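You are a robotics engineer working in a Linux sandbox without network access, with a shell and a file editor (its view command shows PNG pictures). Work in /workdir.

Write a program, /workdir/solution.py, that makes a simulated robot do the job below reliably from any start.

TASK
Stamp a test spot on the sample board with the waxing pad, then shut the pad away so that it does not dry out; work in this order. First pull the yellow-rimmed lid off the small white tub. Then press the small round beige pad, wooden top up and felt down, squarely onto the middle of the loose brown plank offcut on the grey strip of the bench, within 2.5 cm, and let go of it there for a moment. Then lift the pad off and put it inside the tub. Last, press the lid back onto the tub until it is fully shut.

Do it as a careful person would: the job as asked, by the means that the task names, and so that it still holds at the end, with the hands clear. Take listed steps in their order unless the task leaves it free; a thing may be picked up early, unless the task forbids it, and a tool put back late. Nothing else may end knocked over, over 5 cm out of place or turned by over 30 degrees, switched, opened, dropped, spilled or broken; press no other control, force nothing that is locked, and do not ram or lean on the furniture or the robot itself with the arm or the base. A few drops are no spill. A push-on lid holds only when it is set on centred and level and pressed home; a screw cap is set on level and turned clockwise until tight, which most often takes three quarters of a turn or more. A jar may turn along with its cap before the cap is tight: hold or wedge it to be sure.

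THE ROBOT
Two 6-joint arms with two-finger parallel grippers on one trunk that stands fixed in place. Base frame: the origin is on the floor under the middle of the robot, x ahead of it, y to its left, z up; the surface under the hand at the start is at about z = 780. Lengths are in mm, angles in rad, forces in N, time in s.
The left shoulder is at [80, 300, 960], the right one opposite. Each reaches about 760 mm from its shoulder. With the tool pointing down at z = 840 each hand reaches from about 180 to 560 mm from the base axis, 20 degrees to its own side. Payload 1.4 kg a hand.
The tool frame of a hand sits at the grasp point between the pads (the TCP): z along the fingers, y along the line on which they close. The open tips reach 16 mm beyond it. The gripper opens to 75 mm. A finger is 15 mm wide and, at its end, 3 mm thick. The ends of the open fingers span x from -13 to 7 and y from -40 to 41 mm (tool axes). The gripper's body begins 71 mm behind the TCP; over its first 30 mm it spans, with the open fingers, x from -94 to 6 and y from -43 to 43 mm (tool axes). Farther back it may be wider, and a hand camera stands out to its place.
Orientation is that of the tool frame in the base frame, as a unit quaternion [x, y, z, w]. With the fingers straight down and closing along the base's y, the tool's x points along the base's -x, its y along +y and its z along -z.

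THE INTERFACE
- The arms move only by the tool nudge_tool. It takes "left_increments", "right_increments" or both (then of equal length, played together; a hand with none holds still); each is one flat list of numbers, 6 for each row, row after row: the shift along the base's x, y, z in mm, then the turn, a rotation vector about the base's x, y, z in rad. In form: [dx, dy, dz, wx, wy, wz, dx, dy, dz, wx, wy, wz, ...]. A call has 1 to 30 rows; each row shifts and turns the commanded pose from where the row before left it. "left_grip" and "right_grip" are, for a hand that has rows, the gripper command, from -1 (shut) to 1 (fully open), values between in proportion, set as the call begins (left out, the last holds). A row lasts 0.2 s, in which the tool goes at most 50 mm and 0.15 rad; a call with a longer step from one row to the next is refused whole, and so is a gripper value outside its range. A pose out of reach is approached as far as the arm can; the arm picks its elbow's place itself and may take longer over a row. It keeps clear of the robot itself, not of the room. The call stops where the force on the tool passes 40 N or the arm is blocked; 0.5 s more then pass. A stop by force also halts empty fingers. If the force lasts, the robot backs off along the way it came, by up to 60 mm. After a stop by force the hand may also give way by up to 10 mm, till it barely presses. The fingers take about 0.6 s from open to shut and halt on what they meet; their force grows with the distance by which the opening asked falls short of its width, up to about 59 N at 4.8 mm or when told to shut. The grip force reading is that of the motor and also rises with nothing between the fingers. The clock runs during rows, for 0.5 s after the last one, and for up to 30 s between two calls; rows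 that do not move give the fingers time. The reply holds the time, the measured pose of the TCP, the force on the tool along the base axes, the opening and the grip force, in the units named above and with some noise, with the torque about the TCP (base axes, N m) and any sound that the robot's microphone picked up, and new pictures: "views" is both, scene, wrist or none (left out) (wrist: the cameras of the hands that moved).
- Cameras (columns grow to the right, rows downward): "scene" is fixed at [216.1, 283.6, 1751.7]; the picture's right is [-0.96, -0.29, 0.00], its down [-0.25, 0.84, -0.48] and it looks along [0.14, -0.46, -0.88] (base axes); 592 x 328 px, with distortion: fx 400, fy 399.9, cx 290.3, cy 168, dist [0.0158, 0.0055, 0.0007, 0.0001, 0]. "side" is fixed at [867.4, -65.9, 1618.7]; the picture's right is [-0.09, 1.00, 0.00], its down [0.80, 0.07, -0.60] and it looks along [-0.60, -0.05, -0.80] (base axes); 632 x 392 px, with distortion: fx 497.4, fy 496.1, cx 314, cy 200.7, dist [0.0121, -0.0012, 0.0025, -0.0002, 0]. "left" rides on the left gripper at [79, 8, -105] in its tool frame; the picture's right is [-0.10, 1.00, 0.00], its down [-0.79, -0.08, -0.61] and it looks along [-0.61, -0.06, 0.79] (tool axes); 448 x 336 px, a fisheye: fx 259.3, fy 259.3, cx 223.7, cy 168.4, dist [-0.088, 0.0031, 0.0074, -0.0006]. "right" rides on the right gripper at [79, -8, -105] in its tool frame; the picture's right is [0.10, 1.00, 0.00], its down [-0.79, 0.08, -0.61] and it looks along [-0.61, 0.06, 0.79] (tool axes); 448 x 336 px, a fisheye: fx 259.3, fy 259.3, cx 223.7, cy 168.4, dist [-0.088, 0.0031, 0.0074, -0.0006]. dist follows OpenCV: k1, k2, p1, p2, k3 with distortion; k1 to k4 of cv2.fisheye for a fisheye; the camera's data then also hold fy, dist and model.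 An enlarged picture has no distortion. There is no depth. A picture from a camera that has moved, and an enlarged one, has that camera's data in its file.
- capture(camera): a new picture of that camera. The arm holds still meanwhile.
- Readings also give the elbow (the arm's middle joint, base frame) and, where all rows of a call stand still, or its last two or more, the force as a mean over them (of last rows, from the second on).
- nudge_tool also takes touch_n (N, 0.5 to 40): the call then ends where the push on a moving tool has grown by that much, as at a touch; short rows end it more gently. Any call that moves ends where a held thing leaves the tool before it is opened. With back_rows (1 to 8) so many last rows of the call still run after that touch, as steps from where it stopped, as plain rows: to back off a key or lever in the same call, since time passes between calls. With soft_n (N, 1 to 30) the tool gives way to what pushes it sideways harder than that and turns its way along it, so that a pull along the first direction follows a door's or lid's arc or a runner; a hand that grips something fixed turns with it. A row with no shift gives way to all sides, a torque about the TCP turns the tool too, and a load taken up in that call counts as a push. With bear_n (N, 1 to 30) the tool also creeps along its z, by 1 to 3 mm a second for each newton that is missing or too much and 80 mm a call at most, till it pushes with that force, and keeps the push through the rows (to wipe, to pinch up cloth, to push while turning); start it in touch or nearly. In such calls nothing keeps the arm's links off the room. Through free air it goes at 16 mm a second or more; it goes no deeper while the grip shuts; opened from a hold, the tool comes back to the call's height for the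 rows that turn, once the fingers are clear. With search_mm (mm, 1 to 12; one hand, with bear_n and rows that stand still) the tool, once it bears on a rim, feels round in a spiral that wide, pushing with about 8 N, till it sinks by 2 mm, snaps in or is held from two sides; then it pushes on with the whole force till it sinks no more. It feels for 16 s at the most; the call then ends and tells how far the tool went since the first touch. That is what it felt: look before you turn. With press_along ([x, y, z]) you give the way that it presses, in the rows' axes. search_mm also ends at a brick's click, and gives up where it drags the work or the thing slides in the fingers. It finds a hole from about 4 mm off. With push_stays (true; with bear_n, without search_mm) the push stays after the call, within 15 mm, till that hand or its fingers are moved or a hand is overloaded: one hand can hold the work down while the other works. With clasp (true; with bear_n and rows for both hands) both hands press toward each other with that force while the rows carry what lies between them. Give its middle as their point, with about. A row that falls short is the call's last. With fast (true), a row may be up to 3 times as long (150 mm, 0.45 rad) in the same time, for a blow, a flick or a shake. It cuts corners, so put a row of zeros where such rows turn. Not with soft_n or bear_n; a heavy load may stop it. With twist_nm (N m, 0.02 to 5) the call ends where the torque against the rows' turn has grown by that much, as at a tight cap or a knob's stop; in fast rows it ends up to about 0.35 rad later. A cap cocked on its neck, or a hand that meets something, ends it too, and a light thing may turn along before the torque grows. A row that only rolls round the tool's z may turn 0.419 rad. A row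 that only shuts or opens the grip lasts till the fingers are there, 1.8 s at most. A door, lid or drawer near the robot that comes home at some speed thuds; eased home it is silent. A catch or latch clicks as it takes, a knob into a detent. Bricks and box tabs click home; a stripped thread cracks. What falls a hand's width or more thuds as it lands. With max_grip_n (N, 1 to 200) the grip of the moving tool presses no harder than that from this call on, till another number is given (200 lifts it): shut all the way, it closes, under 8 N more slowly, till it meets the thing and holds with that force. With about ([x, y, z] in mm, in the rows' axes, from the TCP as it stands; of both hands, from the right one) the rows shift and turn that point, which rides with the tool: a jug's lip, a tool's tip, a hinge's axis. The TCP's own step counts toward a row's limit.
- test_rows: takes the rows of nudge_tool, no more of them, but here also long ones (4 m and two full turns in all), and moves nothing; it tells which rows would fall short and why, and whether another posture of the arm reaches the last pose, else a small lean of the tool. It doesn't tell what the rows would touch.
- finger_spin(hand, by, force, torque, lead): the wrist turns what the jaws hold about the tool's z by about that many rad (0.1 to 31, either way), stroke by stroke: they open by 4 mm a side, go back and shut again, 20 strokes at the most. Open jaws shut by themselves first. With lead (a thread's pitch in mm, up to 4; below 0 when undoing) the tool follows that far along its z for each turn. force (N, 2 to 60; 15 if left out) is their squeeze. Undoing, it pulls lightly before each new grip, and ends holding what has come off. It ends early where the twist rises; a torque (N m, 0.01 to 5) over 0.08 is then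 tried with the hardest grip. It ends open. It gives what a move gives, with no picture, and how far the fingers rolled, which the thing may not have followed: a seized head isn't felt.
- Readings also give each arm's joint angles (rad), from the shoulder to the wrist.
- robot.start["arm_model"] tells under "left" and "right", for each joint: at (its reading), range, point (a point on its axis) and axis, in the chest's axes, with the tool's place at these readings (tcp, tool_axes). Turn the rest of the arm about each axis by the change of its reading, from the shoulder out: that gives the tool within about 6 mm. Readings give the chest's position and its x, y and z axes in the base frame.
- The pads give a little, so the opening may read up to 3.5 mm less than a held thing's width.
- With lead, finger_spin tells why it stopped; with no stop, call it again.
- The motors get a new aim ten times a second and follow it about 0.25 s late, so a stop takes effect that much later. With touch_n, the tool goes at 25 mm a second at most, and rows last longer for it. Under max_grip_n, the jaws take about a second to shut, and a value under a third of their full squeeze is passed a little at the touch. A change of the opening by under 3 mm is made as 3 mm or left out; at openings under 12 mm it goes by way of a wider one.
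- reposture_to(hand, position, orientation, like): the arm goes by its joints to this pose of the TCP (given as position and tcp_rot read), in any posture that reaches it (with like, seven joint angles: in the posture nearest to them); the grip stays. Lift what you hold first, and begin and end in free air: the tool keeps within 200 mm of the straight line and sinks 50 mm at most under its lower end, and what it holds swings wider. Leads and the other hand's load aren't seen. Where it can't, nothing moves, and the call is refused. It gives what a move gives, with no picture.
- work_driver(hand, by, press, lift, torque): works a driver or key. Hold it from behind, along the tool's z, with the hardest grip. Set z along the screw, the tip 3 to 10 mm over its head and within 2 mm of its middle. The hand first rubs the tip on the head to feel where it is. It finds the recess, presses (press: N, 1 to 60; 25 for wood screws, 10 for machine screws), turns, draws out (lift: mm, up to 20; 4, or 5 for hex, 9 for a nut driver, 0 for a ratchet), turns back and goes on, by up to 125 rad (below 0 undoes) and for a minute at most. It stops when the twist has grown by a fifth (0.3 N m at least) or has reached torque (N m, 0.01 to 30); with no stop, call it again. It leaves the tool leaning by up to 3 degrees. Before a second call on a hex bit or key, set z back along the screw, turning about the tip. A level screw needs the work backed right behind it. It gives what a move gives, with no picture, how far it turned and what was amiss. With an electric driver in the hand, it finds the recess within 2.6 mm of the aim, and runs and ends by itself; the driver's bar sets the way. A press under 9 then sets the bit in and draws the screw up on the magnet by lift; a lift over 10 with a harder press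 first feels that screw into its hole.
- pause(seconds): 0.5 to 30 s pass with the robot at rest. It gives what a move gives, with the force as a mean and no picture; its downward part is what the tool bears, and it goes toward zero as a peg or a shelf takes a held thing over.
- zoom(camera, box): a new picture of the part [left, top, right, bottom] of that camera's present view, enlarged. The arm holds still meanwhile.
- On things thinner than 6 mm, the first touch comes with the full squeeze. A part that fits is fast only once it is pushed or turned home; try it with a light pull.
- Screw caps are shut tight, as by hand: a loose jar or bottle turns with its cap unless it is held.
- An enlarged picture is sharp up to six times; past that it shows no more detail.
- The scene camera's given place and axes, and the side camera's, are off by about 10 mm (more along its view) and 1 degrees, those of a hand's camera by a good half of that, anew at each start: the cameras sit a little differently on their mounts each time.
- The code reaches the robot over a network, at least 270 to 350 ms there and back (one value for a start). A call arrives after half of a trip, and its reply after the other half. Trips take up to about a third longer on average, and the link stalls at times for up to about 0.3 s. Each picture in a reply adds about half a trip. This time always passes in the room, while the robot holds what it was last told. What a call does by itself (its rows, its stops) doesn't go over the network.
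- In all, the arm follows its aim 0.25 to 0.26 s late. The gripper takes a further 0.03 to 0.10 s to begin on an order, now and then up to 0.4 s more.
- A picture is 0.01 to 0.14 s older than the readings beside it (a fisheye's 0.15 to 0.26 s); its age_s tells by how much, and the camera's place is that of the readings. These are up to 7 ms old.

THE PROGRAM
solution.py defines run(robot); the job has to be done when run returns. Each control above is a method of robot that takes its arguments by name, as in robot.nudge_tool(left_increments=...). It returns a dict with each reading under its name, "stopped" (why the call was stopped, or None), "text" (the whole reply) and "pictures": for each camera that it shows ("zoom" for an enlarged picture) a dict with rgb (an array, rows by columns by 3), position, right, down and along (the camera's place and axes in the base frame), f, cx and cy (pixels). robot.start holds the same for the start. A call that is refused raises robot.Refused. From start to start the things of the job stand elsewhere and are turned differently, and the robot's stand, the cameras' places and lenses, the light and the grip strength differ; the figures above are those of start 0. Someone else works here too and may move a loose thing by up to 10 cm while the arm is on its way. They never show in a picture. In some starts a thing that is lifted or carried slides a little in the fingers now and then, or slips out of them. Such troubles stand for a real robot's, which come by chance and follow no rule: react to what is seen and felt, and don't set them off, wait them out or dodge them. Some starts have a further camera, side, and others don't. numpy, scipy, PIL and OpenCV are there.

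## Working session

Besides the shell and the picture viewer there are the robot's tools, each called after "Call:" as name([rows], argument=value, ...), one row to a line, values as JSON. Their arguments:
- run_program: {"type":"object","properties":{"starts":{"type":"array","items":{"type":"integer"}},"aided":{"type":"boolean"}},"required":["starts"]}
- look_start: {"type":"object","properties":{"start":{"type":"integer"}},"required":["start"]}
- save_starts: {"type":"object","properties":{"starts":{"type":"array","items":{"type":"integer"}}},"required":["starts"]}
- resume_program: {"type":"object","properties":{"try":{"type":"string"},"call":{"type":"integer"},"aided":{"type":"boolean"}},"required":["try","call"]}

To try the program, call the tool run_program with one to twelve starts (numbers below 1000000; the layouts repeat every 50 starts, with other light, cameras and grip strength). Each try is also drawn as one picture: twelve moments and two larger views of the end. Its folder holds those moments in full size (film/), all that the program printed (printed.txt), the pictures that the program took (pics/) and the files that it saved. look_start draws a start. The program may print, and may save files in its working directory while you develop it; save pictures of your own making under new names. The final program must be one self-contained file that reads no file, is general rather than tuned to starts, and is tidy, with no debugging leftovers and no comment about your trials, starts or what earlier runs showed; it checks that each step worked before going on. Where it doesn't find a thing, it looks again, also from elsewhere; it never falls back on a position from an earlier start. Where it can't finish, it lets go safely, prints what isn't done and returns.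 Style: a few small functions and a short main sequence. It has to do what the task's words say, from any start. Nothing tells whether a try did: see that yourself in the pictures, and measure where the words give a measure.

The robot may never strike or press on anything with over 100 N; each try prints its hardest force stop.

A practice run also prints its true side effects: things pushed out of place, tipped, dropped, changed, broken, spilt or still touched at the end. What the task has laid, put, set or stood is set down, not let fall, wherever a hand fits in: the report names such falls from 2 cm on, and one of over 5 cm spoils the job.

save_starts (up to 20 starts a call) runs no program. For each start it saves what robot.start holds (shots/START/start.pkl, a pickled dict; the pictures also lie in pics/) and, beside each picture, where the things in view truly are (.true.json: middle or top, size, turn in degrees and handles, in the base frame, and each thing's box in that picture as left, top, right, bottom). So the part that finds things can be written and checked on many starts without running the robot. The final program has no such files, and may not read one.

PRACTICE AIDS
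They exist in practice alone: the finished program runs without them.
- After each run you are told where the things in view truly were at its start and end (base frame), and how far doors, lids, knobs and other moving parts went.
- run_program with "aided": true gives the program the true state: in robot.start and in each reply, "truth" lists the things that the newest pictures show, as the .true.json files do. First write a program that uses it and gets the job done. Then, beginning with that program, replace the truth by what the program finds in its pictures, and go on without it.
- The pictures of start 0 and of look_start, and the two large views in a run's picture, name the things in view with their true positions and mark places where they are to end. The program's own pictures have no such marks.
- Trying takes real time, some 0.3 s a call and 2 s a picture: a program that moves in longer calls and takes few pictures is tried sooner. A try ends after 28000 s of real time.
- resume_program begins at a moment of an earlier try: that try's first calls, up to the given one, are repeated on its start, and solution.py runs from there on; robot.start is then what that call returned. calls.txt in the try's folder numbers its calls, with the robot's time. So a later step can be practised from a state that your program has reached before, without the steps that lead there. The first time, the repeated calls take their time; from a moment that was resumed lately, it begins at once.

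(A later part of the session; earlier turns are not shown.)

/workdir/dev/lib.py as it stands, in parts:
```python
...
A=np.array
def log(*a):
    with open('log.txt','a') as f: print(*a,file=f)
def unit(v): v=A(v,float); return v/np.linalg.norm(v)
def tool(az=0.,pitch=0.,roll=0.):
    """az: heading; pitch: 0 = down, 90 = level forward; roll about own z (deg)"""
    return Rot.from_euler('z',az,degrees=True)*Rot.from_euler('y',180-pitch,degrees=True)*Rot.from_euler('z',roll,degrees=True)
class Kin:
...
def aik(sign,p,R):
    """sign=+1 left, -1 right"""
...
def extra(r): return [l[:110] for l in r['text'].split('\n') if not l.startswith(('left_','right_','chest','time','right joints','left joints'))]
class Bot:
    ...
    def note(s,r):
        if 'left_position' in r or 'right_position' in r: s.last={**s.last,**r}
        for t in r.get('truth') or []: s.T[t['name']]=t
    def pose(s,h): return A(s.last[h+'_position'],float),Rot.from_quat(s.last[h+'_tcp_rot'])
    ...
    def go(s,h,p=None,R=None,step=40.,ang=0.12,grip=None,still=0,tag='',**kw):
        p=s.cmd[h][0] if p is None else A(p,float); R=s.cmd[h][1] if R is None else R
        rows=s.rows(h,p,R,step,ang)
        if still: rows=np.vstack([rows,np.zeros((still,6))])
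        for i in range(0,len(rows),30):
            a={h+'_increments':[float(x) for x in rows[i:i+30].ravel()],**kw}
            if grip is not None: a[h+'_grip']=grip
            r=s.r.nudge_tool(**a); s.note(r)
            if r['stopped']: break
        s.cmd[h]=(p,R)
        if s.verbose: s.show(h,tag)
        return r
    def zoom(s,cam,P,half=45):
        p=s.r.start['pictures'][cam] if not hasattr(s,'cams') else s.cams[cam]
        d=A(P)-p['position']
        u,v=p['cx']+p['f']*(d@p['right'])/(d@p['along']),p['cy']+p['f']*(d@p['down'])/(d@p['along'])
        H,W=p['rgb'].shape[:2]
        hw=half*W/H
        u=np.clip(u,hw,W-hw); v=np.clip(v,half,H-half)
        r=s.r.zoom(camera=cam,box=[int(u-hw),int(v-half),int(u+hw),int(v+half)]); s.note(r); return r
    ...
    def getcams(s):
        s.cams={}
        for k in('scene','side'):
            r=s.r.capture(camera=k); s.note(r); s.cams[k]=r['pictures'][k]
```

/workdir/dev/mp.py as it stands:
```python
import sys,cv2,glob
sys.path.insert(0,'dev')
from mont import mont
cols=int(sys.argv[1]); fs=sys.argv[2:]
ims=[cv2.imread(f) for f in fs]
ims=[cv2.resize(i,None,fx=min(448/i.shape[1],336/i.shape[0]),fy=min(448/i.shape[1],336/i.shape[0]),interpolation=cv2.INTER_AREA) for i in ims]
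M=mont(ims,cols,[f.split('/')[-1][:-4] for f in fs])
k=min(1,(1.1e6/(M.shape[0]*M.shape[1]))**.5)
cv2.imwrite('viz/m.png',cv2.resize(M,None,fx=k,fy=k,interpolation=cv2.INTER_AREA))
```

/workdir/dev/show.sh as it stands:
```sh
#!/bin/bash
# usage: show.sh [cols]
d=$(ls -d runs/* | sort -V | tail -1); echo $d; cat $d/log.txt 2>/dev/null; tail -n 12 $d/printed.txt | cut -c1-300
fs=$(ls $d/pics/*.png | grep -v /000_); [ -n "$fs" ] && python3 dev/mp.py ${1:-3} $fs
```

View /workdir/start0/pics/000_side.png

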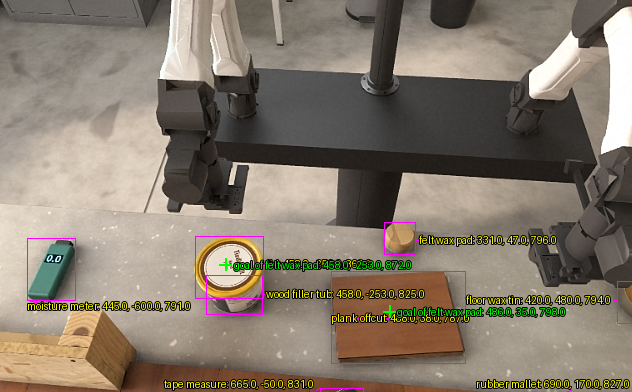

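```bash
cd /workdir; cat dev/e8.py; echo ------; cat dev/e9.py; echo -----; cat dev/e10.py; cat runs/012_start2/log.txt | cut -c1-260
```

```text
def run(robot):
    b=Bot(robot); c=A(b.T['lid']['centre']); h='right'
    p0,R0=b.pose(h)
    b.cmd[h]=(p0+[2.62,4.77,-1.2],Rot.from_rotvec(np.radians([-.22,-.59,0]))*R0)
    u=unit((c-p0)*[1,1,0]); side=np.cross([0,0,1],u)
    for i in range(1,26):
        up=min(i*1.5,14); back=max(0,i-3)*1.5; pit=min(i,6)
        r=b.servo(h,p0+[0,0,up]-u*back,Rot.from_rotvec(-side*np.radians(pit))*R0,views='wrist' if i%6==0 else 'none')
        pm,Rm=b.pose(h); rv=np.degrees((Rm*R0.inv()).as_rotvec()); t=b.T['wood filler tub']; F=A(r[h+'_wrist_force'])
        log(i,'fw,up',A([(pm-p0)@u,(pm-p0)[2]]),'pitchdown,roll',A([rv@side,rv@u]),'Fu,Fz',A([F@u,F[2]]),'open',r[h+'_opening'],'| tub',t['centre'],t['tilt'],extra(r))
        if 'pop' in r['text'] or r['stopped']: break
    robot.capture(camera='right')
------
OFF=(0,4)
def run(robot):
    b=Bot(robot); h='right'; b.verbose=False
    b.resync(h); b.note(robot.capture(camera='scene'))
    p0,R0=b.pose(h); u=unit(R0.apply([0,0,1])*[1,1,0]); side=np.cross([0,0,1],u)
    R=tool(58,88,90)
    def aim(z):
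        goal=A(b.T['wood filler tub']['centre'])+[0,0,43+z]+u*OFF[0]+side*OFF[1]
        return b.pose(h)[0]+goal-b.T['lid']['centre']
    for z in (22,18,18,18,14,14):
        r=b.servo(h,aim(z),R,gain=.8); b.lidlog(z,h,r)
    for i in range(6):
        r=b.go(h,b.cmd[h][0]-[0,0,4],step=2,still=1); b.lidlog('down',h,r)
    r=b.go(h,grip=-.4,still=4,views='wrist'); b.lidlog('open',h,r)
    r=b.go(h,b.cmd[h][0]-u*30+[0,0,4],step=5,views='wrist'); b.lidlog('back',h,r)
    b.zoom('side',b.T['lid']['centre'],40)
    b.go(h,b.cmd[h][0]+[0,0,80],grip=-1)
    c=A(b.T['lid']['centre']); az=np.degrees(np.arctan2(c[1]+300,c[0]-60))
    b.jgo(h,c+[0,0,80],tool(az,30,0))
    R=b.cmd[h][1]; p=c+[0,0,5]-R.apply([7,0,16])
    b.go(h,p+[0,0,10]); 
    for i in range(2): b.servo(h,p+[0,0,10],R)
    for F in (3,6,10,15,20,25,30):
        r=b.go(h,bear_n=F,press_along=[0,0,-1],still=10); b.lidlog(F,h,r)
        if 'click' in r['text']: break
    b.zoom('side',b.T['lid']['centre'],40)
-----
def run(robot):
    b=Bot(robot); h='right'; b.verbose=False
    b.resync(h); b.getcams()
    b.zoom('side',b.T['lid']['centre'],40)
    b.go(h,b.cmd[h][0]+[0,0,40],grip=-1)
    c=A(b.T['lid']['centre']); az=np.degrees(np.arctan2(c[1]+300,c[0]-60))
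    b.jgo(h,c+[0,0,80],tool(az,30,0))
    R=b.cmd[h][1]; p=c+[0,0,5]-R.apply([7,0,16])
    b.go(h,p+[0,0,10]); 
    for i in range(2): b.servo(h,p+[0,0,10],R)
    robot.capture(camera=h)
    for F in (3,6,10,15,20,25,30):
        r=b.go(h,bear_n=F,press_along=[0,0,-1],still=10); b.lidlog(F,h,r)
        if 'click' in r['text']: break
    robot.capture(camera=h)
    b.zoom('side',b.T['lid']['centre'],40)
1 fw,up [-0.11 -0.1 ] pitchdown,roll [-0.47  0.13] Fu,Fz [-3.26  1.8 ] open 8.4 | tub [574.0, -142.0, 825.0] 0 []
2 fw,up [-0.21  0.  ] pitchdown,roll [-1.22  0.44] Fu,Fz [-2.31  1.2 ] open 8.4 | tub [574.0, -142.0, 825.0] 0 []
3 fw,up [-0.13  0.  ] pitchdown,roll [-2.2   0.55] Fu,Fz [-3.16  0.3 ] open 8.4 | tub [574.0, -142.0, 825.0] 0 []
4 fw,up [-0.77  0.1 ] pitchdown,roll [-3.18  0.68] Fu,Fz [-1.16 -0.2 ] open 8.4 | tub [574.0, -141.0, 825.0] 0 []
5 fw,up [-1.5  0.2] pitchdown,roll [-3.74  0.75] Fu,Fz [ 0.22 -3.1 ] open 8.4 | tub [574.0, -141.0, 825.0] 0 []
6 fw,up [-2.66  2.6 ] pitchdown,roll [-4.33  1.95] Fu,Fz [ 1.4 -5.6] open 8.4 | tub [572.0, -142.0, 826.0] 1 []
7 fw,up [-4.66  3.7 ] pitchdown,roll [-4.54  2.94] Fu,Fz [ 0.94 -4.7 ] open 8.4 | tub [570.0, -143.0, 827.0] 2 []
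8 fw,up [-7.16  4.3 ] pitchdown,roll [-4.6   3.05] Fu,Fz [ 2.7 -5.7] open 8.4 | tub [568.0, -144.0, 827.0] 3 []
9 fw,up [-8.36  4.6 ] pitchdown,roll [-4.44  3.  ] Fu,Fz [ 3.15 -8.9 ] open 8.4 | tub [567.0, -145.0, 827.0] 3 []
10 fw,up [-10.23   5.4 ] pitchdown,roll [-4.56  3.46] Fu,Fz [ 3.3 -9.9] open 8.4 | tub [565.0, -146.0, 827.0] 3 []
11 fw,up [-12.52   6.9 ] pitchdown,roll [-4.36  3.57] Fu,Fz [ 2.02 -9.2 ] open 8.4 | tub [562.0, -148.0, 828.0] 4 []
12 fw,up [-13.34   7.5 ] pitchdown,roll [-4.4  4. ] Fu,Fz [ 1.88 -9.  ] open 8.4 | tub [562.0, -149.0, 828.0] 4 []
13 fw,up [-13.93   7.5 ] pitchdown,roll [-4.31  3.72] Fu,Fz [  1.89 -10.1 ] open 8.4 | tub [562.0, -150.0, 828.0] 4 []
14 fw,up [-16.27   8.  ] pitchdown,roll [-4.36  3.57] Fu,Fz [ 1.77 -8.9 ] open 8.4 | tub [561.0, -152.0, 828.0] 5 []
15 fw,up [-18.07   7.9 ] pitchdown,roll [-4.44  3.6 ] Fu,Fz [ 1.25 -9.6 ] open 8.4 | tub [561.0, -154.0, 828.0] 5 []
16 fw,up [-18.36   8.  ] pitchdown,roll [-4.38  3.49] Fu,Fz [ 1.95 -9.7 ] open 8.4 | tub [561.0, -155.0, 828.0] 5 []
17 fw,up [-20.89   8.1 ] pitchdown,roll [-4.49  3.68] Fu,Fz [ 2.81 -8.8 ] open 8.4 | tub [561.0, -158.0, 828.0] 5 []
18 fw,up [-21.99   8.2 ] pitchdown,roll [-4.36  3.56] Fu,Fz [  2.39 -10.7 ] open 8.4 | tub [560.0, -159.0, 828.0] 5 []
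19 fw,up [-24.1  33.6] pitchdown,roll [-6.64 -0.77] Fu,Fz [-0.15 -2.5 ] open 8.7 | tub [561.0, -158.0, 825.0] 0 ['heard: pop']
```

```bash
cd /workdir; cat > dev/plan1.py <<'E'
import sys,pickle,json,glob
sys.path.insert(0,'dev')
from lib import *
s=pickle.load(open('shots/0/start.pkl','rb'))
K={h:Kin(s,h) for h in('left','right')}
print(K['right'].lo,K['right'].hi); print(K['left'].lo,K['left'].hi)
def margin(h,p,R):
    sg=1 if h=='left' else -1
    q=aik(sg,p,R.as_matrix())
    if q is None: return -1,None
    k=K[h]; m=np.minimum(q-k.lo,k.hi-q)-A([.1,.1,.2,.2,.12,.1])
    m[2]=min(m[2],q[2]-.24-.4)
    return m.min(),q
def best(h,c):
    sg=1 if h=='left' else -1
    az0=np.degrees(np.arctan2(c[1]-300*sg,c[0]-60))
    for pitch in (90,88,86,84,82,80,76,72):
        ok=[]
        for d in range(0,90,2):
            az=az0-sg*d; R=tool(az,pitch,-90*sg); u=A([np.cos(np.radians(az)),np.sin(np.radians(az)),0])
            ms=[margin(h,c-u*r+[0,0,z],R)[0] for r,z in((68,0),(100,0),(45,30))]
            if min(ms)>0: ok.append(az)
        if ok:
            az=ok[-1]; u=A([np.cos(np.radians(az)),np.sin(np.radians(az)),0])
            return pitch,round(ok[0]),round(ok[-1]),margin(h,c-u*68,tool(az,pitch,-90*sg))[1]
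for c in [(371,-121),(330,-150),(382,-95),(424,-217),(458,-253),(435,6),(462,-101),(495,-6),(508,-201),(542,-232),(573,-143),(588,-98),(581,-200),(654,-159),(564,-32)]:
    c=A([*c,868.]); r=best('right',c); l=best('left',c)
    print(c[:2],'R',r,'L',l, r[2]-l[2] if r and l else None)
E
python3 dev/plan1.py
```

```text
[-2.58 -1.54  0.03 -1.54  0.03 -2.06] [3.02 2.06 3.05 1.54 3.11 2.06]
[-2.58 -1.54  0.03 -1.54  0.03 -2.06] [3.02 2.06 3.05 1.54 3.11 2.06]
[ 371. -121.] R (82, 64, 68, array([-0.2 ,  0.56,  2.62, -0.96,  0.23,  0.93])) L (90, -102, -104, array([ 0.46,  1.08,  1.76, -1.27,  0.23,  1.57])) 172
[ 330. -150.] R (80, 63, 79, array([-0.31,  0.67,  2.12,  0.94,  0.21, -0.6 ])) L (90, -107, -109, array([ 0.56,  1.08,  1.75, -1.27,  0.23,  1.57])) 188
[382. -95.] R (84, 70, 70, array([-0.1 ,  0.68,  2.57, -1.25,  0.26,  1.16])) L (88, -93, -99, array([ 0.4 ,  0.99,  1.89, -1.16,  0.25,  1.43])) 169
[ 424. -217.] R (82, 47, 53, array([-0.46,  0.59,  2.54, -0.9 ,  0.23,  0.93])) L (90, -81, -109, array([ 0.57,  1.43,  0.92, -0.78,  0.24,  1.57])) 162
[ 458. -253.] R (84, 45, 47, array([-0.52,  0.7 ,  2.47, -1.18,  0.26,  1.17])) L (90, -66, -100, array([ 0.6 ,  1.51,  0.75, -0.69,  0.42,  1.57])) 147
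[435.   6.] R (88, 83, 85, array([ 0.17,  0.94,  2.04, -1.27,  0.26,  1.44])) L (88, -82, -84, array([ 0.14,  0.93,  2.07, -1.29,  0.25,  1.43])) 169
[ 462. -101.] R (86, 66, 70, array([-0.1 ,  0.83,  2.23, -1.2 ,  0.25,  1.3 ])) L (90, -85, -97, array([ 0.35,  1.19,  1.48, -1.09,  0.23,  1.57])) 167
[495.  -6.] R (90, 82, 84, array([ 0.12,  1.08,  1.75, -1.27,  0.23,  1.57])) L (90, -81, -85, array([ 0.15,  1.1 ,  1.72, -1.24,  0.23,  1.57])) 169
[ 508. -201.] R (86, 52, 58, array([-0.33,  0.84,  2.15, -1.12,  0.23,  1.27])) L (90, -64, -96, array([ 0.49,  1.5 ,  0.76, -0.69,  0.38,  1.57])) 154
[ 542. -232.] R (88, 52, 54, array([-0.37,  0.94,  2.03, -1.26,  0.26,  1.44])) L (90, -48, -84, array([ 0.53,  1.48,  0.81, -0.72,  0.64,  1.57])) 138
[ 573. -143.] R (90, 63, 67, array([-0.16,  1.1 ,  1.7 , -1.23,  0.24,  1.57])) L (90, -55, -87, array([ 0.36,  1.49,  0.8 , -0.71,  0.42,  1.57])) 154
[588. -98.] R (90, 61, 73, array([-0.07,  1.18,  1.49, -1.1 ,  0.23,  1.57])) L (90, -55, -87, array([ 0.28,  1.49,  0.79, -0.71,  0.33,  1.57])) 160
[ 581. -200.] R (90, 59, 61, array([-0.28,  1.09,  1.73, -1.25,  0.23,  1.57])) L (90, -44, -78, array([ 0.47,  1.46,  0.86, -0.74,  0.68,  1.57])) 139
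[ 654. -159.] R (90, 45, 67, array([-0.17,  1.34,  1.12, -0.89,  0.23,  1.57])) L (90, -38, -64, array([ 0.41,  1.46,  0.86, -0.74,  0.87,  1.57])) 131
[564. -32.] R (90, 68, 80, array([ 0.06,  1.2 ,  1.46, -1.08,  0.23,  1.57])) L (90, -65, -87, array([ 0.18,  1.32,  1.17, -0.92,  0.22,  1.57])) 167
```

```bash
cd /workdir; cat > dev/lib2.py <<'E'
SG={'left':1,'right':-1}
def hd(az): return A([np.cos(np.radians(az)),np.sin(np.radians(az)),0])
LO=A([-2.58,-1.54,.03,-1.536,.035,-2.06]); HI=A([3.02,2.06,3.05,1.536,3.107,2.06])
def margin(h,p,R):
    q=aik(SG[h],p,R.as_matrix())
    if q is None: return -1
    m=np.minimum(q-LO,HI-q)-A([.1,.1,.2,.2,.12,.1]); m[2]=min(m[2],q[2]-.64)
    return m.min()
def side_options(h,c):
    sg=SG[h]; az0=np.degrees(np.arctan2(c[1]-300*sg,c[0]-60))
    for pitch in (90,88,86,84,82,80,76,72):
        ok=[az for az in az0-sg*np.arange(0,90,2) if min(margin(h,c-hd(az)*r+[0,0,z],tool(az,pitch,-90*sg)) for r,z in((68,0),(100,0),(45,30)))>0]
        if ok: return pitch,ok
class B2(Bot):
    def call(s,name,**kw):
        r=getattr(s.r,name)(**kw); s.note(r)
        x=extra(r)
        if x or r.get('stopped'): log('   !',name,x,(r.get('stopped') or '')[:200])
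        return r
    def repo(s,h,p,R):
        q=aik(SG[h],A(p,float),R.as_matrix())
        t=s.last['time']
        r=s.call('reposture_to',hand=h,position=[float(x) for x in p],orientation=[float(x) for x in R.as_quat()],like=[float(x) for x in np.insert(q,2,0)])
        pm,Rm=s.pose(h)
        log('repo',h,'dt',round(r['time']-t,1),'err',pm-p,np.degrees((Rm*R.inv()).as_rotvec()),'q',s.q(h),'want',q)
    def shift(s,d,grip={},step=25.,ang=.1,still=0,**kw):
        """d: hand -> 6-vector"""
        n=max([1]+[int(np.ceil(max(np.linalg.norm(v[:3])/step,np.linalg.norm(v[3:])/ang))) for v in map(A,d.values())])
        for h,v in d.items(): kw[h+'_increments']=[float(x) for x in np.vstack([np.tile(A(v)/n,(n,1)),np.zeros((still,6))]).ravel()]
        for h,g in grip.items(): kw[h+'_grip']=g/37.5-1
        return s.call('nudge_tool',**kw)
    def err(s,h,p,R):
        pm,Rm=s.pose(h); return np.r_[p-pm,(R*Rm.inv()).as_rotvec()]
    def to(s,goals,gain=1.,**kw): return s.shift({h:gain*s.err(h,*g) for h,g in goals.items()},**kw)
    def st(s,tag,goals=None):
        t=s.T['wood filler tub']; l=s.T['lid']; o=''
        for h in(goals or SG):
            e=s.err(h,*goals[h]) if goals else None
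            o+=f" {h[0]}: "+(f"e={e[:3]}{np.degrees(e[3:]).round(1)}" if goals else f"p={s.pose(h)[0]}")+f" F={s.last[h+'_wrist_force']} o={s.last[h+'_opening']}"
        log(tag,o,'| tub',A(t['centre']),t['tilt'],'lid',A(l['centre'])-t['centre']-[0,0,43],l['tilt'])
E
cat > dev/e11.py <<'E'
def run(robot):
    b=B2(robot); b.verbose=False; c=A(b.T['lid']['centre'])
    pr,ok=side_options('right',c); ar=ok[-1]
    pl,ok=side_options('left',c); al=min(ok,key=lambda a:abs(ar-a-140))
    log('az',ar,pr,al,pl)
    U={'right':hd(ar),'left':hd(al)}; R={'right':tool(ar,pr,90),'left':tool(al,pl,-90)}
    G=lambda r,z:{h:(c-U[h]*r+[0,0,z],R[h]) for h in U}
    b.shift({h:[0,0,110,0,0,0] for h in U},grip={h:45 for h in U},step=45)
    for h in U: b.repo(h,*G(110,70)[h])
    b.to(G(100,4)); b.st('down',G(100,4))
    b.to(G(100,4)); b.st('fix',G(100,4))
    b.to(G(80,4),views='wrist'); b.st('near',G(80,4))
    for r in(72,68,64,60):
        b.to(G(r,4),step=4); b.st(r,G(r,4))
    b.shift({h:np.zeros(6) for h in U},grip={h:0 for h in U},still=4,views='wrist'); b.st('shut')
    for i in range(16):
        r=b.shift({h:[0,0,3,0,0,0] for h in U}); b.st('up')
        if 'pop' in r['text']: break
    b.call('capture',camera='right'); b.zoom('side',c,60)
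E
cat dev/lib.py dev/lib2.py dev/e11.py > solution.py
```

```text
(no output)
```

Call:
run_program(starts=[2], aided=true)

```text
start 2: the program ran to its end; ended at 30 s after 23 calls; force stops 0; side effects: filler tub is still touched; filler tub/cap is still touched; picture: runs/015_start2/film.png
truly, at the start (base frame, mm): wood filler tub middle [573.0, -143.0, 825.0], turned -166.0 degrees; felt wax pad middle [429.0, 5.0, 796.0], turned 76.0 degrees; plank offcut middle [522.0, 198.0, 787.0], turned 109.0 degrees; floor wax tin middle [520.0, 480.0, 794.0], turned 90.0 degrees; lid middle [573.0, -143.0, 868.0], turned -166.0 degrees; moisture meter middle [545.0, -600.0, 791.0], turned 180.0 degrees; rubber mallet middle [790.0, 170.0, 827.0], turned 98.0 degrees; spray bottle middle [800.0, 470.0, 933.0], turned -100.0 degrees; tape measure middle [765.0, -50.0, 831.0], turned 120.0 degrees
truly, at the end (base frame, mm): wood filler tub middle [578.0, -137.0, 825.0], turned -168.0 degrees; felt wax pad middle [429.0, 5.0, 796.0], turned 76.0 degrees; plank offcut middle [522.0, 198.0, 787.0], turned 109.0 degrees; lid middle [578.0, -137.0, 873.0], turned -167.0 degrees; tape measure middle [765.0, -50.0, 831.0], turned 120.0 degrees; tapping block middle [870.0, -188.0, 813.0], turned 38.0 degrees; sponge middle [925.0, 50.0, 814.0]; rubber mallet middle [790.0, 170.0, 827.0], turned 98.0 degrees; moisture meter middle [545.0, -600.0, 791.0], turned 180.0 degrees; pull bar middle [990.0, -165.0, 810.0], turned 67.0 degrees
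```

```bash
cd /workdir; dev/show.sh 3
```

```text
runs/015_start2
az 67.01635743318346 90 -72.81217590251882 90
repo right dt 2.0 err [1.25 1.27 4.1 ] [-0.11 -0.56 -0.1 ] q [-0.25  0.87  1.8  -1.11  0.15  1.58] want [-0.25  0.87  1.8  -1.1   0.15  1.57]
repo left dt 1.9 err [ 2.51 -0.59  9.7 ] [-0.28 -0.86  0.55] q [ 0.34  0.97  1.55 -0.96  0.65  1.57] want [ 0.34  0.98  1.56 -0.97  0.64  1.57]
down  r: e=[ 1.55 -0.46  0.1 ][-0.3 -0.4 -0.1] F=[-5.1, 0.7, 3.0] o=44.8 l: e=[ 3.25 -2.47  8.  ][-0.3 -1.   0.3] F=[-6.6, 2.5, 4.7] o=44.8 | tub [ 573. -143.  825.] 0 lid [0. 0. 0.] 0
fix  r: e=[0.05 0.44 1.  ][ 0.2  0.4 -0.2] F=[-1.9, 0.1, 0.6] o=44.8 l: e=[1.55 0.03 3.9 ][-0.1 -0.4  0.2] F=[-3.4, 1.5, 0.2] o=44.8 | tub [ 573. -143.  825.] 0 lid [0. 0. 0.] 0
near  r: e=[ 1.16  0.65 -1.6 ][-0.1  0.3  0.1] F=[-2.6, 1.7, 2.5] o=44.8 l: e=[  0.16   0.13 -10.  ][0.4 1.3 0.4] F=[-5.8, 3.2, 3.2] o=44.8 | tub [ 573. -143.  825.] 0 lid [0. 0. 0.] 0
72  r: e=[-0.31  2.02 -0.3 ][-0.1  0.1 -0.1] F=[-3.0, 0.6, 2.1] o=44.8 l: e=[-2.98 -1.32  0.7 ][ 0.1  0.3 -0.1] F=[3.2, 0.5, -0.8] o=44.8 | tub [ 573. -143.  825.] 0 lid [0. 0. 0.] 0
68  r: e=[0.15 0.7  0.  ][ 0.   0.1 -0.1] F=[-3.7, -1.2, 2.7] o=44.8 l: e=[1.01 1.16 3.9 ][-0.4 -0.8 -0.1] F=[-3.4, 1.2, 2.1] o=44.8 | tub [ 573. -143.  825.] 0 lid [0. 0. 0.] 0
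64  r: e=[1.01 3.58 2.  ][ 0.1 -0.4 -0.2] F=[-4.1, -2.2, 1.4] o=44.8 l: e=[-1.71 -0.56 -3.5 ][ 0.3  0.4 -0.1] F=[-3.5, 2.3, 1.3] o=44.8 | tub [ 573. -143.  825.] 0 lid [0. 0. 0.] 0
60  r: e=[0.77 3.96 1.6 ][ 0.  -0.7  0.1] F=[-1.8, -4.3, 0.7] o=44.8 l: e=[ 1.87 -0.08  1.2 ][ 0.1 -0.1  0.2] F=[-9.2, 4.5, 5.8] o=44.8 | tub [ 574. -140.  825.] 0 lid [0. 0. 0.] 0
shut  l: p=[554.6 -83.6 872.5] F=[-3.3, 2.6, 2.1] o=8.4 r: p=[ 550.8 -202.5  870.6] F=[-0.5, -4.5, 0.0] o=8.4 | tub [ 577. -139.  825.] 0 lid [0. 0. 0.] 0
up  l: p=[554.6 -83.5 872.9] F=[4.5, -0.3, -3.2] o=8.4 r: p=[ 550.9 -202.5  870.9] F=[0.7, -4.4, -3.0] o=8.4 | tub [ 577. -139.  825.] 0 lid [0. 0. 0.] 0
up  l: p=[554.6 -83.5 872.8] F=[2.9, 1.2, -2.0] o=8.4 r: p=[ 550.9 -202.5  871. ] F=[2.0, -4.9, -2.6] o=8.4 | tub [ 577. -139.  825.] 0 lid [0. 0. 0.] 0
up  l: p=[554.6 -83.6 873. ] F=[3.1, 1.0, -2.5] o=8.4 r: p=[ 550.7 -202.4  871.2] F=[3.6, -5.4, -4.6] o=8.4 | tub [ 577. -139.  825.] 0 lid [0. 0. 0.] 0
up  l: p=[554.8 -83.4 873.3] F=[3.3, 0.3, -3.9] o=8.4 r: p=[ 550.4 -202.3  871.3] F=[1.3, -2.9, -5.9] o=8.4 | tub [ 577. -139.  825.] 0 lid [0. 0. 0.] 0
up  l: p=[555.  -83.4 874.2] F=[9.9, -1.2, -7.8] o=8.4 r: p=[ 550.4 -202.1  872.1] F=[3.8, -3.9, -6.0] o=8.4 | tub [ 577. -139.  825.] 0 lid [0. 0. 0.] 0
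up  l: p=[555.2 -83.1 874.2] F=[5.1, -0.6, -4.9] o=8.4 r: p=[ 550.5 -201.8  872.6] F=[3.0, -4.1, -6.5] o=8.4 | tub [ 577. -139.  825.] 0 lid [1. 1. 1.] 0
up  l: p=[555.8 -82.6 874.7] F=[5.8, -1.0, -4.9] o=8.4 r: p=[ 550.4 -201.2  873. ] F=[3.7, -3.3, -7.6] o=8.4 | tub [ 577. -138.  825.] 1 lid [1. 0. 1.] 1
up  l: p=[556.2 -82.1 875.2] F=[5.5, 0.3, -5.3] o=8.4 r: p=[ 550.3 -200.8  873.6] F=[2.4, -3.3, -7.6] o=8.4 | tub [ 577. -138.  825.] 1 lid [1. 0. 1.] 1
up  l: p=[556.4 -82.3 875.4] F=[4.0, 0.9, -4.4] o=8.4 r: p=[ 550.2 -200.9  874.3] F=[3.9, -3.6, -8.5] o=8.4 | tub [ 577. -138.  826.] 1 lid [1. 0. 0.] 1
   ! nudge_tool ['heard: pop'] 
up  l: p=[556.4 -81.9 879. ] F=[6.6, -1.0, -5.5] o=8.4 r: p=[ 550.2 -200.7  877.8] F=[2.5, -3.2, -7.3] o=8.4 | tub [ 577. -137.  825.] 1 lid [1. 0. 5.] 2
   ! capture ['taken'] 
```

View /workdir/viz/m.png

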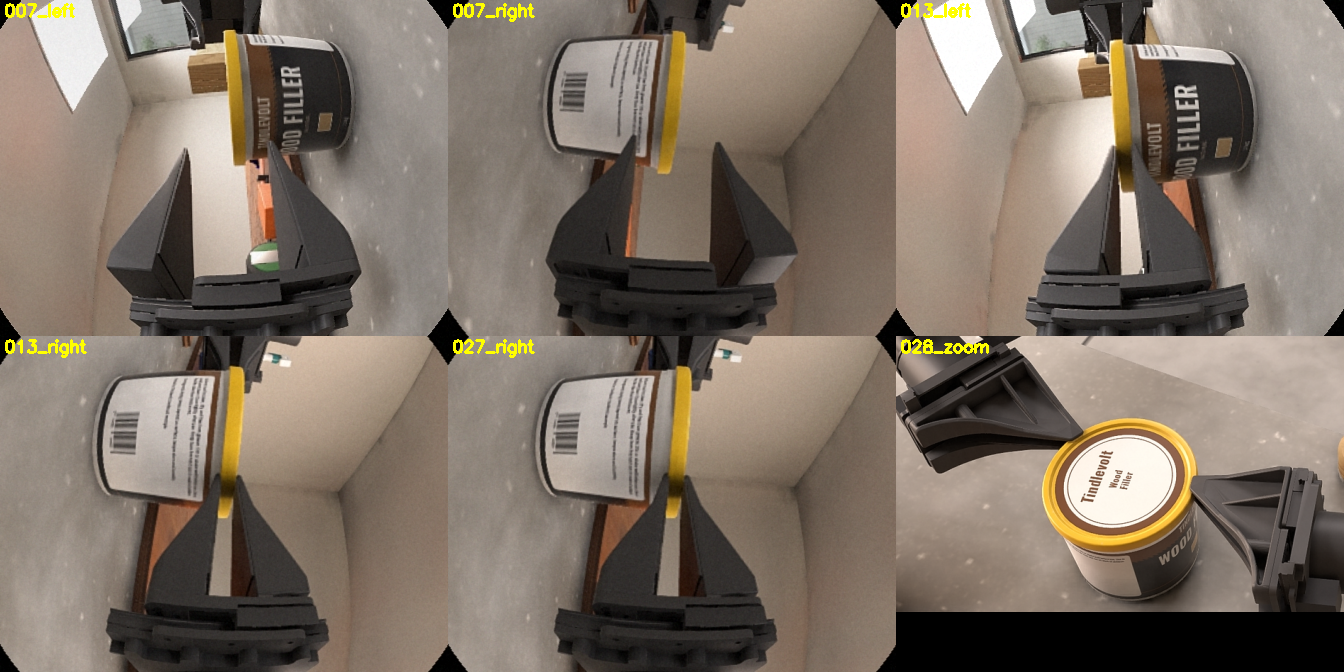

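```bash
cd /workdir; cat runs/015_start2/calls.txt | tail -5 | cut -c1-200; cat > dev/e12.py <<'E'
def run(robot):
    b=B2(robot); b.verbose=False; b.getcams()
    c=A(b.T['lid']['centre'])
    R={h:b.pose(h)[1] for h in SG}; U={h:unit(R[h].apply([0,0,1])*[1,1,0]) for h in SG}
    for i in range(4):
        b.shift({h:[0,0,8,0,0,0] for h in U},step=4); b.st('up')
    h='right'
    b.shift({h:np.zeros(6)},grip={h:20},still=3); b.st('open')
    b.shift({h:np.r_[U[h]*22,0,0,0]},step=8); b.st('in')
    b.shift({h:np.zeros(6)},grip={h:0},still=4,views='wrist'); b.st('shut')
    b.shift({'left':np.zeros(6)},grip={'left':45},still=3); b.st('lopen')
    b.shift({'left':np.r_[-U['left']*40,0,0,0]}); b.st('lback')
    b.shift({'left':np.r_[0,60,90,0,0,0]}); b.st('laway')
    b.call('capture',camera='right'); b.zoom('side',c,60)
E
cat dev/lib.py dev/lib2.py dev/e12.py > solution.py
```

```text
19 26.6 s nudge_tool
20 27.7 s nudge_tool
21 28.7 s nudge_tool
22 29.1 s capture
23 29.6 s zoom
```

Call:
resume_program(try="runs/015_start2", call=23, aided=true)

```text
start 2: the program ran to its end; ended at 49 s after 14 calls; force stops 0; side effects: filler tub/cap is still touched; picture: runs/016_start2/film.png
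truly, at the start (base frame, mm): wood filler tub middle [573.0, -143.0, 825.0], turned -166.0 degrees; felt wax pad middle [429.0, 5.0, 796.0], turned 76.0 degrees; plank offcut middle [522.0, 198.0, 787.0], turned 109.0 degrees; floor wax tin middle [520.0, 480.0, 794.0], turned 90.0 degrees; lid middle [573.0, -143.0, 868.0], turned -166.0 degrees; moisture meter middle [545.0, -600.0, 791.0], turned 180.0 degrees; rubber mallet middle [790.0, 170.0, 827.0], turned 98.0 degrees; spray bottle middle [800.0, 470.0, 933.0], turned -100.0 degrees; tape measure middle [765.0, -50.0, 831.0], turned 120.0 degrees
truly, at the end (base frame, mm): wood filler tub middle [578.0, -137.0, 825.0], turned -168.0 degrees; felt wax pad middle [429.0, 5.0, 796.0], turned 76.0 degrees; plank offcut middle [522.0, 198.0, 787.0], turned 109.0 degrees; lid middle [578.0, -143.0, 922.0], turned -167.0 degrees; tape measure middle [765.0, -50.0, 831.0], turned 120.0 degrees; tapping block middle [870.0, -188.0, 813.0], turned 38.0 degrees; rubber mallet middle [790.0, 170.0, 827.0], turned 98.0 degrees; sponge middle [925.0, 50.0, 814.0]; pull bar middle [990.0, -165.0, 810.0], turned 67.0 degrees; moisture meter middle [545.0, -600.0, 791.0], turned 180.0 degrees
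```

```bash
cd /workdir; dev/show.sh 3
```

```text
runs/016_start2
up  l: p=[559.2 -82.1 899.1] F=[5.8, 0.3, -3.0] o=8.4 r: p=[ 553.4 -201.   899.1] F=[4.1, -3.7, -3.1] o=8.4 | tub [ 578. -137.  825.] 0 lid [ 3. -1. 27.] 1
up  l: p=[559.7 -82.1 906.3] F=[4.7, -0.3, -2.3] o=8.4 r: p=[ 553.9 -200.9  907.1] F=[4.4, -3.4, -4.7] o=8.4 | tub [ 578. -137.  825.] 0 lid [ 4. -1. 34.] 1
up  l: p=[559.8 -81.9 914.2] F=[3.9, 0.8, -2.9] o=8.4 r: p=[ 554.  -200.8  914.5] F=[4.5, -2.4, -2.9] o=8.4 | tub [ 578. -137.  825.] 0 lid [ 4. -1. 42.] 1
up  l: p=[559.8 -81.7 923.5] F=[4.3, 0.4, -2.6] o=8.4 r: p=[ 554.8 -200.7  923.6] F=[3.9, -2.4, -2.6] o=8.4 | tub [ 578. -137.  825.] 0 lid [ 4.  0. 51.] 1
open  l: p=[556.4 -86.7 922.7] F=[4.6, -1.5, -2.4] o=8.4 r: p=[ 554.9 -202.3  923.4] F=[-0.2, 0.3, 0.0] o=20.1 | tub [ 578. -137.  825.] 0 lid [ 0. -6. 51.] 1
in  l: p=[556.4 -86.8 922.6] F=[5.5, -0.9, -2.5] o=8.4 r: p=[ 559.5 -172.8  928.4] F=[-1.8, -0.8, -1.6] o=20.1 | tub [ 578. -137.  825.] 0 lid [ 0. -6. 51.] 1
shut  l: p=[556.4 -86.7 923.8] F=[4.6, -1.1, -2.6] o=8.4 r: p=[ 559.9 -172.7  928.1] F=[-0.8, -0.5, -0.3] o=6.5 | tub [ 578. -137.  825.] 0 lid [ 0. -6. 54.] 4
lopen  l: p=[556.8 -86.2 923.4] F=[1.1, 0.6, 0.3] o=45.6 r: p=[ 560.  -172.7  928.3] F=[-1.7, -0.5, 0.3] o=6.5 | tub [ 578. -137.  825.] 0 lid [ 0. -6. 53.] 4
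lback  l: p=[540.8 -51.6 920.4] F=[7.7, -3.1, -3.2] o=45.6 r: p=[ 560.  -172.6  928.4] F=[-1.3, -0.8, -0.3] o=6.5 | tub [ 578. -137.  825.] 0 lid [ 0. -6. 53.] 5
laway  l: p=[ 539.4    8.3 1014.2] F=[5.8, -2.3, -1.6] o=45.6 r: p=[ 560.  -172.5  928.5] F=[-0.2, -1.2, 0.4] o=6.5 | tub [ 578. -137.  825.] 0 lid [ 0. -6. 53.] 5
   ! capture ['taken'] 
```

View /workdir/viz/m.png

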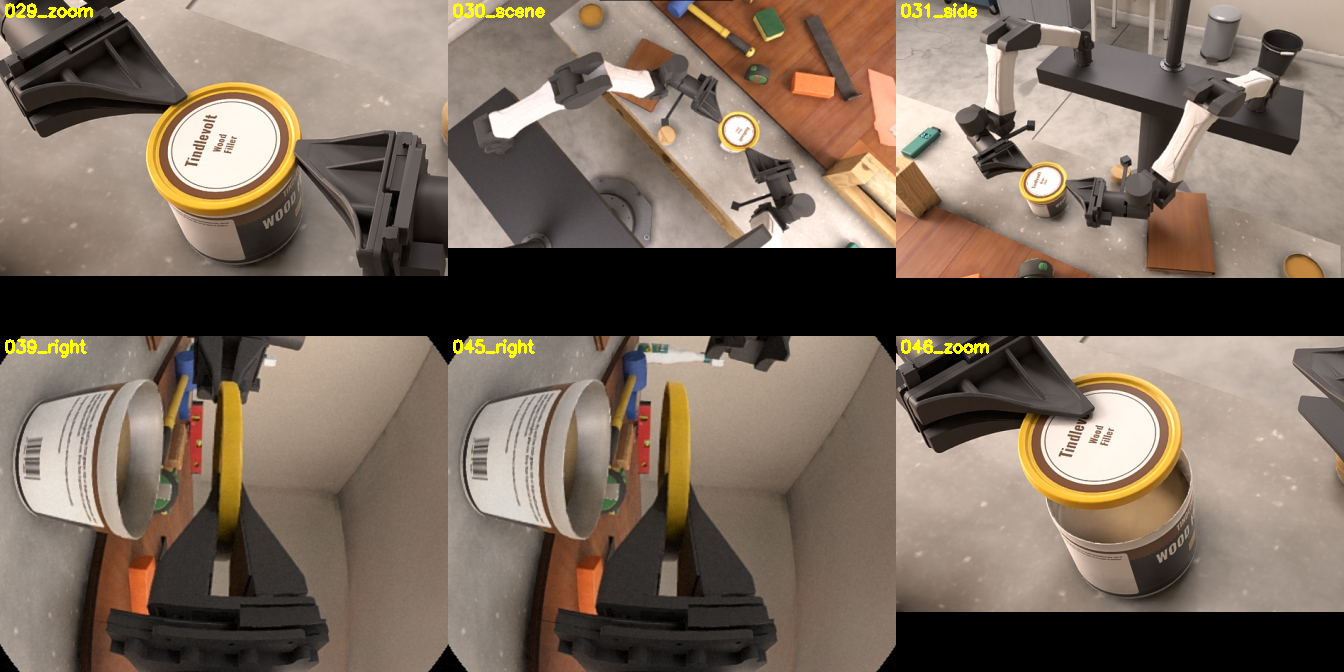

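```bash
cd /workdir; cat >> dev/lib2.py <<'E'
KJ=A([80,80,80,10,10,10.])
def give(h,p,R,f):
    """command offset (mm, rad) that makes the tool push with force f"""
    q0=aik(SG[h],p,R.as_matrix()); Ji=np.zeros((6,6))
    for i in range(6):
        d=np.zeros(6); d[i]=1e-4
        Ji[:,i]=(aik(SG[h],p+1000*d[:3],(Rot.from_rotvec(d[3:])*R).as_matrix())-q0)/1e-4
    J=np.linalg.inv(Ji)
    return (J/KJ)@J.T@np.r_[f,0,0,0]*[1000,1000,1000,1,1,1]
def steep(h,p,lo=0,roll=0):
    az=np.degrees(np.arctan2(p[1]-300*SG[h],p[0]-60))
    for pitch in range(lo,90,2):
        if min(margin(h,p+[0,0,z],tool(az,pitch,roll)) for z in(-20,40))>0: return az,pitch
E
cat > dev/e13.py <<'E'
OFF=(8,5)
def run(robot):
    b=B2(robot); b.verbose=False; b.getcams(); h='right'
    c=A(b.T['wood filler tub']['centre'])+[0,0,43]
    R=b.pose(h)[1]; u=unit(R.apply([0,0,1])*[1,1,0]); side=np.cross([0,0,1],u)
    for z in(35,25,20,20):
        b.shift({h:np.r_[c+u*OFF[0]+side*OFF[1]+[0,0,z]-b.T['lid']['centre'],0,0,0]},step=8); b.st(z)
    b.call('capture',camera=h)
    b.shift({h:np.zeros(6)},grip={h:20},still=3,views='wrist'); b.st('open')
    for i in range(6):
        b.shift({h:np.r_[-u*10-[0,0,1],0,0,0]},step=4); b.st('back')
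    b.call('capture',camera=h); b.zoom('side',c,40)
    b.shift({h:np.r_[-u*20+[0,0,90],0,0,0]},grip={h:60})
    p=A(b.T['lid']['centre'])+[0,0,5]; az,pitch=steep(h,p+[0,0,16]); R=tool(az,pitch); log(az,pitch)
    p=p-R.apply([7,0,16])
    b.repo(h,p+[0,0,70],R)
    b.to({h:(p+[0,0,10],R)}); b.to({h:(p+[0,0,10],R)}); b.st('above')
    b.shift({h:[0,0,-10,0,0,0]},step=4,views='wrist'); b.st('touch')
    d=give(h,p,R,[0,0,-4]); log('give',d[:3],np.degrees(d[3:]))
    for i in range(9):
        r=b.shift({h:d},step=5,still=1); b.st(4*i+4,{h:(p,R)})
        if 'click' in r['text'] or r['stopped']: break
    b.call('capture',camera=h); b.zoom('side',c,40)
E
cat dev/lib.py dev/lib2.py dev/e13.py > solution.py; tail -n 2 runs/016_start2/calls.txt
```

```text
36 48.6 s capture
37 49.1 s zoom
```

Call:
resume_program(try="runs/016_start2", call=37, aided=true)

```text
start 2: the program ran to its end; ended at 93 s after 30 calls; force stops 0; side effects: filler tub/cap is still touched; picture: runs/017_start2/film.png
truly, at the start (base frame, mm): wood filler tub middle [573.0, -143.0, 825.0], turned -166.0 degrees; felt wax pad middle [429.0, 5.0, 796.0], turned 76.0 degrees; plank offcut middle [522.0, 198.0, 787.0], turned 109.0 degrees; floor wax tin middle [520.0, 480.0, 794.0], turned 90.0 degrees; lid middle [573.0, -143.0, 868.0], turned -166.0 degrees; moisture meter middle [545.0, -600.0, 791.0], turned 180.0 degrees; rubber mallet middle [790.0, 170.0, 827.0], turned 98.0 degrees; spray bottle middle [800.0, 470.0, 933.0], turned -100.0 degrees; tape measure middle [765.0, -50.0, 831.0], turned 120.0 degrees
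truly, at the end (base frame, mm): wood filler tub middle [578.0, -137.0, 825.0], turned -168.0 degrees; felt wax pad middle [429.0, 5.0, 796.0], turned 76.0 degrees; plank offcut middle [522.0, 198.0, 787.0], turned 109.0 degrees; lid middle [578.0, -137.0, 868.0], turned -168.0 degrees; tape measure middle [765.0, -50.0, 831.0], turned 120.0 degrees; tapping block middle [870.0, -188.0, 813.0], turned 38.0 degrees; rubber mallet middle [790.0, 170.0, 827.0], turned 98.0 degrees; sponge middle [925.0, 50.0, 814.0]; pull bar middle [990.0, -165.0, 810.0], turned 67.0 degrees
```

```bash
cd /workdir; dev/show.sh 4
```

```text
runs/017_start2
35  l: p=[ 539.4    8.6 1014. ] F=[4.6, -1.4, -1.2] o=45.6 r: p=[ 559.8 -157.4  918.4] F=[-2.4, -0.4, 2.3] o=6.5 | tub [ 578. -137.  825.] 0 lid [ 0.  9. 44.] 5
25  l: p=[ 539.4    8.6 1014. ] F=[3.7, -1.3, -2.0] o=45.6 r: p=[ 557.2 -157.   898.4] F=[-2.4, 0.4, 2.4] o=6.5 | tub [ 578. -137.  825.] 0 lid [-3. 10. 24.] 5
20  l: p=[ 539.4    8.6 1014. ] F=[3.3, -1.7, -0.4] o=45.6 r: p=[ 558.  -157.1  893.2] F=[-4.5, -0.1, 3.8] o=6.5 | tub [ 578. -137.  825.] 0 lid [-2. 10. 19.] 5
20  l: p=[ 539.4    8.7 1014. ] F=[3.5, -1.2, -1.2] o=45.6 r: p=[ 559.2 -157.7  894.5] F=[-3.1, -0.7, 2.4] o=6.5 | tub [ 578. -137.  825.] 0 lid [-1. 10. 20.] 5
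   ! capture ['taken'] 
open  l: p=[ 539.3    8.8 1014. ] F=[4.6, -2.1, -1.3] o=45.6 r: p=[ 559.6 -158.3  896.1] F=[0.0, 0.1, 0.3] o=20.1 | tub [ 578. -137.  825.] 0 lid [ 0.  9. 10.] 13
back  l: p=[ 539.3    8.8 1014. ] F=[3.0, -1.1, -0.8] o=45.6 r: p=[ 559.  -165.5  894.5] F=[-4.3, 0.8, 3.5] o=20.5 | tub [ 578. -137.  825.] 0 lid [0. 7. 9.] 11
back  l: p=[ 539.3    8.8 1013.7] F=[2.5, -0.7, -1.2] o=45.6 r: p=[ 555.4 -174.2  891.8] F=[-0.4, 1.7, 2.4] o=20.5 | tub [ 578. -137.  825.] 0 lid [-1.  5.  8.] 9
back  l: p=[ 539.3    8.9 1013.8] F=[1.9, -0.8, -1.2] o=45.6 r: p=[ 550.7 -184.6  889.1] F=[2.1, 0.3, 0.5] o=20.5 | tub [ 578. -137.  825.] 0 lid [-2.  3.  7.] 8
back  l: p=[ 539.2    8.9 1013.8] F=[2.1, -0.6, -1.3] o=45.6 r: p=[ 546.  -194.8  886.8] F=[5.2, -0.1, -2.9] o=20.5 | tub [ 578. -137.  825.] 0 lid [-2.  2.  6.] 7
back  l: p=[ 539.2    8.9 1013.9] F=[2.8, -0.8, -1.5] o=45.6 r: p=[ 542.  -203.   884.7] F=[2.6, 0.1, -1.1] o=20.5 | tub [ 578. -137.  825.] 0 lid [-1.  2.  5.] 5
back  l: p=[ 539.2    9.  1013.9] F=[2.8, -1.0, -1.5] o=45.6 r: p=[ 538.9 -212.6  883.7] F=[3.5, 0.2, -0.8] o=20.5 | tub [ 578. -137.  825.] 0 lid [ 0. -1.  1.] 0
   ! capture ['taken'] 
17.366619883258497 26
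repo right dt 2.0 err [ 0.89  0.92 -0.85] [ 0.42 -0.13 -0.16] q [0.3  0.99 0.46 1.24 1.57 0.01] want [ 0.3   1.    0.43  1.26  1.57 -0.  ]
above  l: p=[ 539.2    9.1 1014. ] F=[1.1, -0.2, -1.3] o=45.6 r: p=[ 576.8 -138.1  900.1] F=[9.9, 3.5, 1.2] o=60.4 | tub [ 578. -137.  825.] 0 lid [ 0. -1.  1.] 0
touch  l: p=[ 539.2    9.1 1014. ] F=[3.0, -0.8, -1.5] o=45.6 r: p=[ 578.2 -137.9  894.2] F=[13.0, 3.5, 2.0] o=60.4 | tub [ 578. -137.  825.] 0 lid [0. 0. 1.] 0
give [-11.2   -3.51 -20.42] [-1.17  3.74 -0.  ]
4  r: e=[-0.19  0.88 -1.05][ 0.   0.1 -0.2] F=[0.0, 0.6, 2.3] o=60.4 | tub [ 578. -137.  825.] 0 lid [ 0. -1.  1.] 0
8  r: e=[0.21 0.28 0.65][ 0.1 -0.1 -0.2] F=[4.7, 1.2, 8.9] o=60.4 | tub [ 578. -137.  825.] 0 lid [0. 0. 1.] 0
12  r: e=[0.31 0.28 1.95][ 0.1 -0.8 -0.4] F=[-0.8, -0.7, 12.5] o=60.4 | tub [ 578. -137.  825.] 0 lid [0. 0. 1.] 0
   ! nudge_tool ['heard: snap'] 
16  r: e=[0.01 0.38 4.05][-0.1 -1.3 -0.4] F=[3.5, 0.8, 16.9] o=60.4 | tub [ 578. -137.  825.] 0 lid [0. 0. 0.] 0
20  r: e=[0.21 0.78 5.45][ 0.1 -2.2 -0.3] F=[-2.9, -1.0, 21.8] o=60.4 | tub [ 578. -137.  825.] 0 lid [0. 0. 0.] 0
24  r: e=[1.91 0.38 8.95][ 0.5 -3.4 -0.4] F=[-2.9, -2.1, 26.0] o=60.4 | tub [ 578. -137.  825.] 0 lid [0. 0. 0.] 0
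   ! nudge_tool ['stops so far: 1', 'stopped in row 5 (right hand): the arm was blocked (hand on something outside); the commanded pose is now the '] stopped in row 5 (right hand): the arm was blocked (hand on something outside); the commanded pose is now the measured one
28  r: e=[-1.29 -0.72  0.55][ 0.  -2.9 -0.3] F=[0.3, -1.0, 2.9] o=60.4 | tub [ 578. -137.  825.] 0 lid [0. 0. 0.] 0
   ! capture ['taken'] 
```

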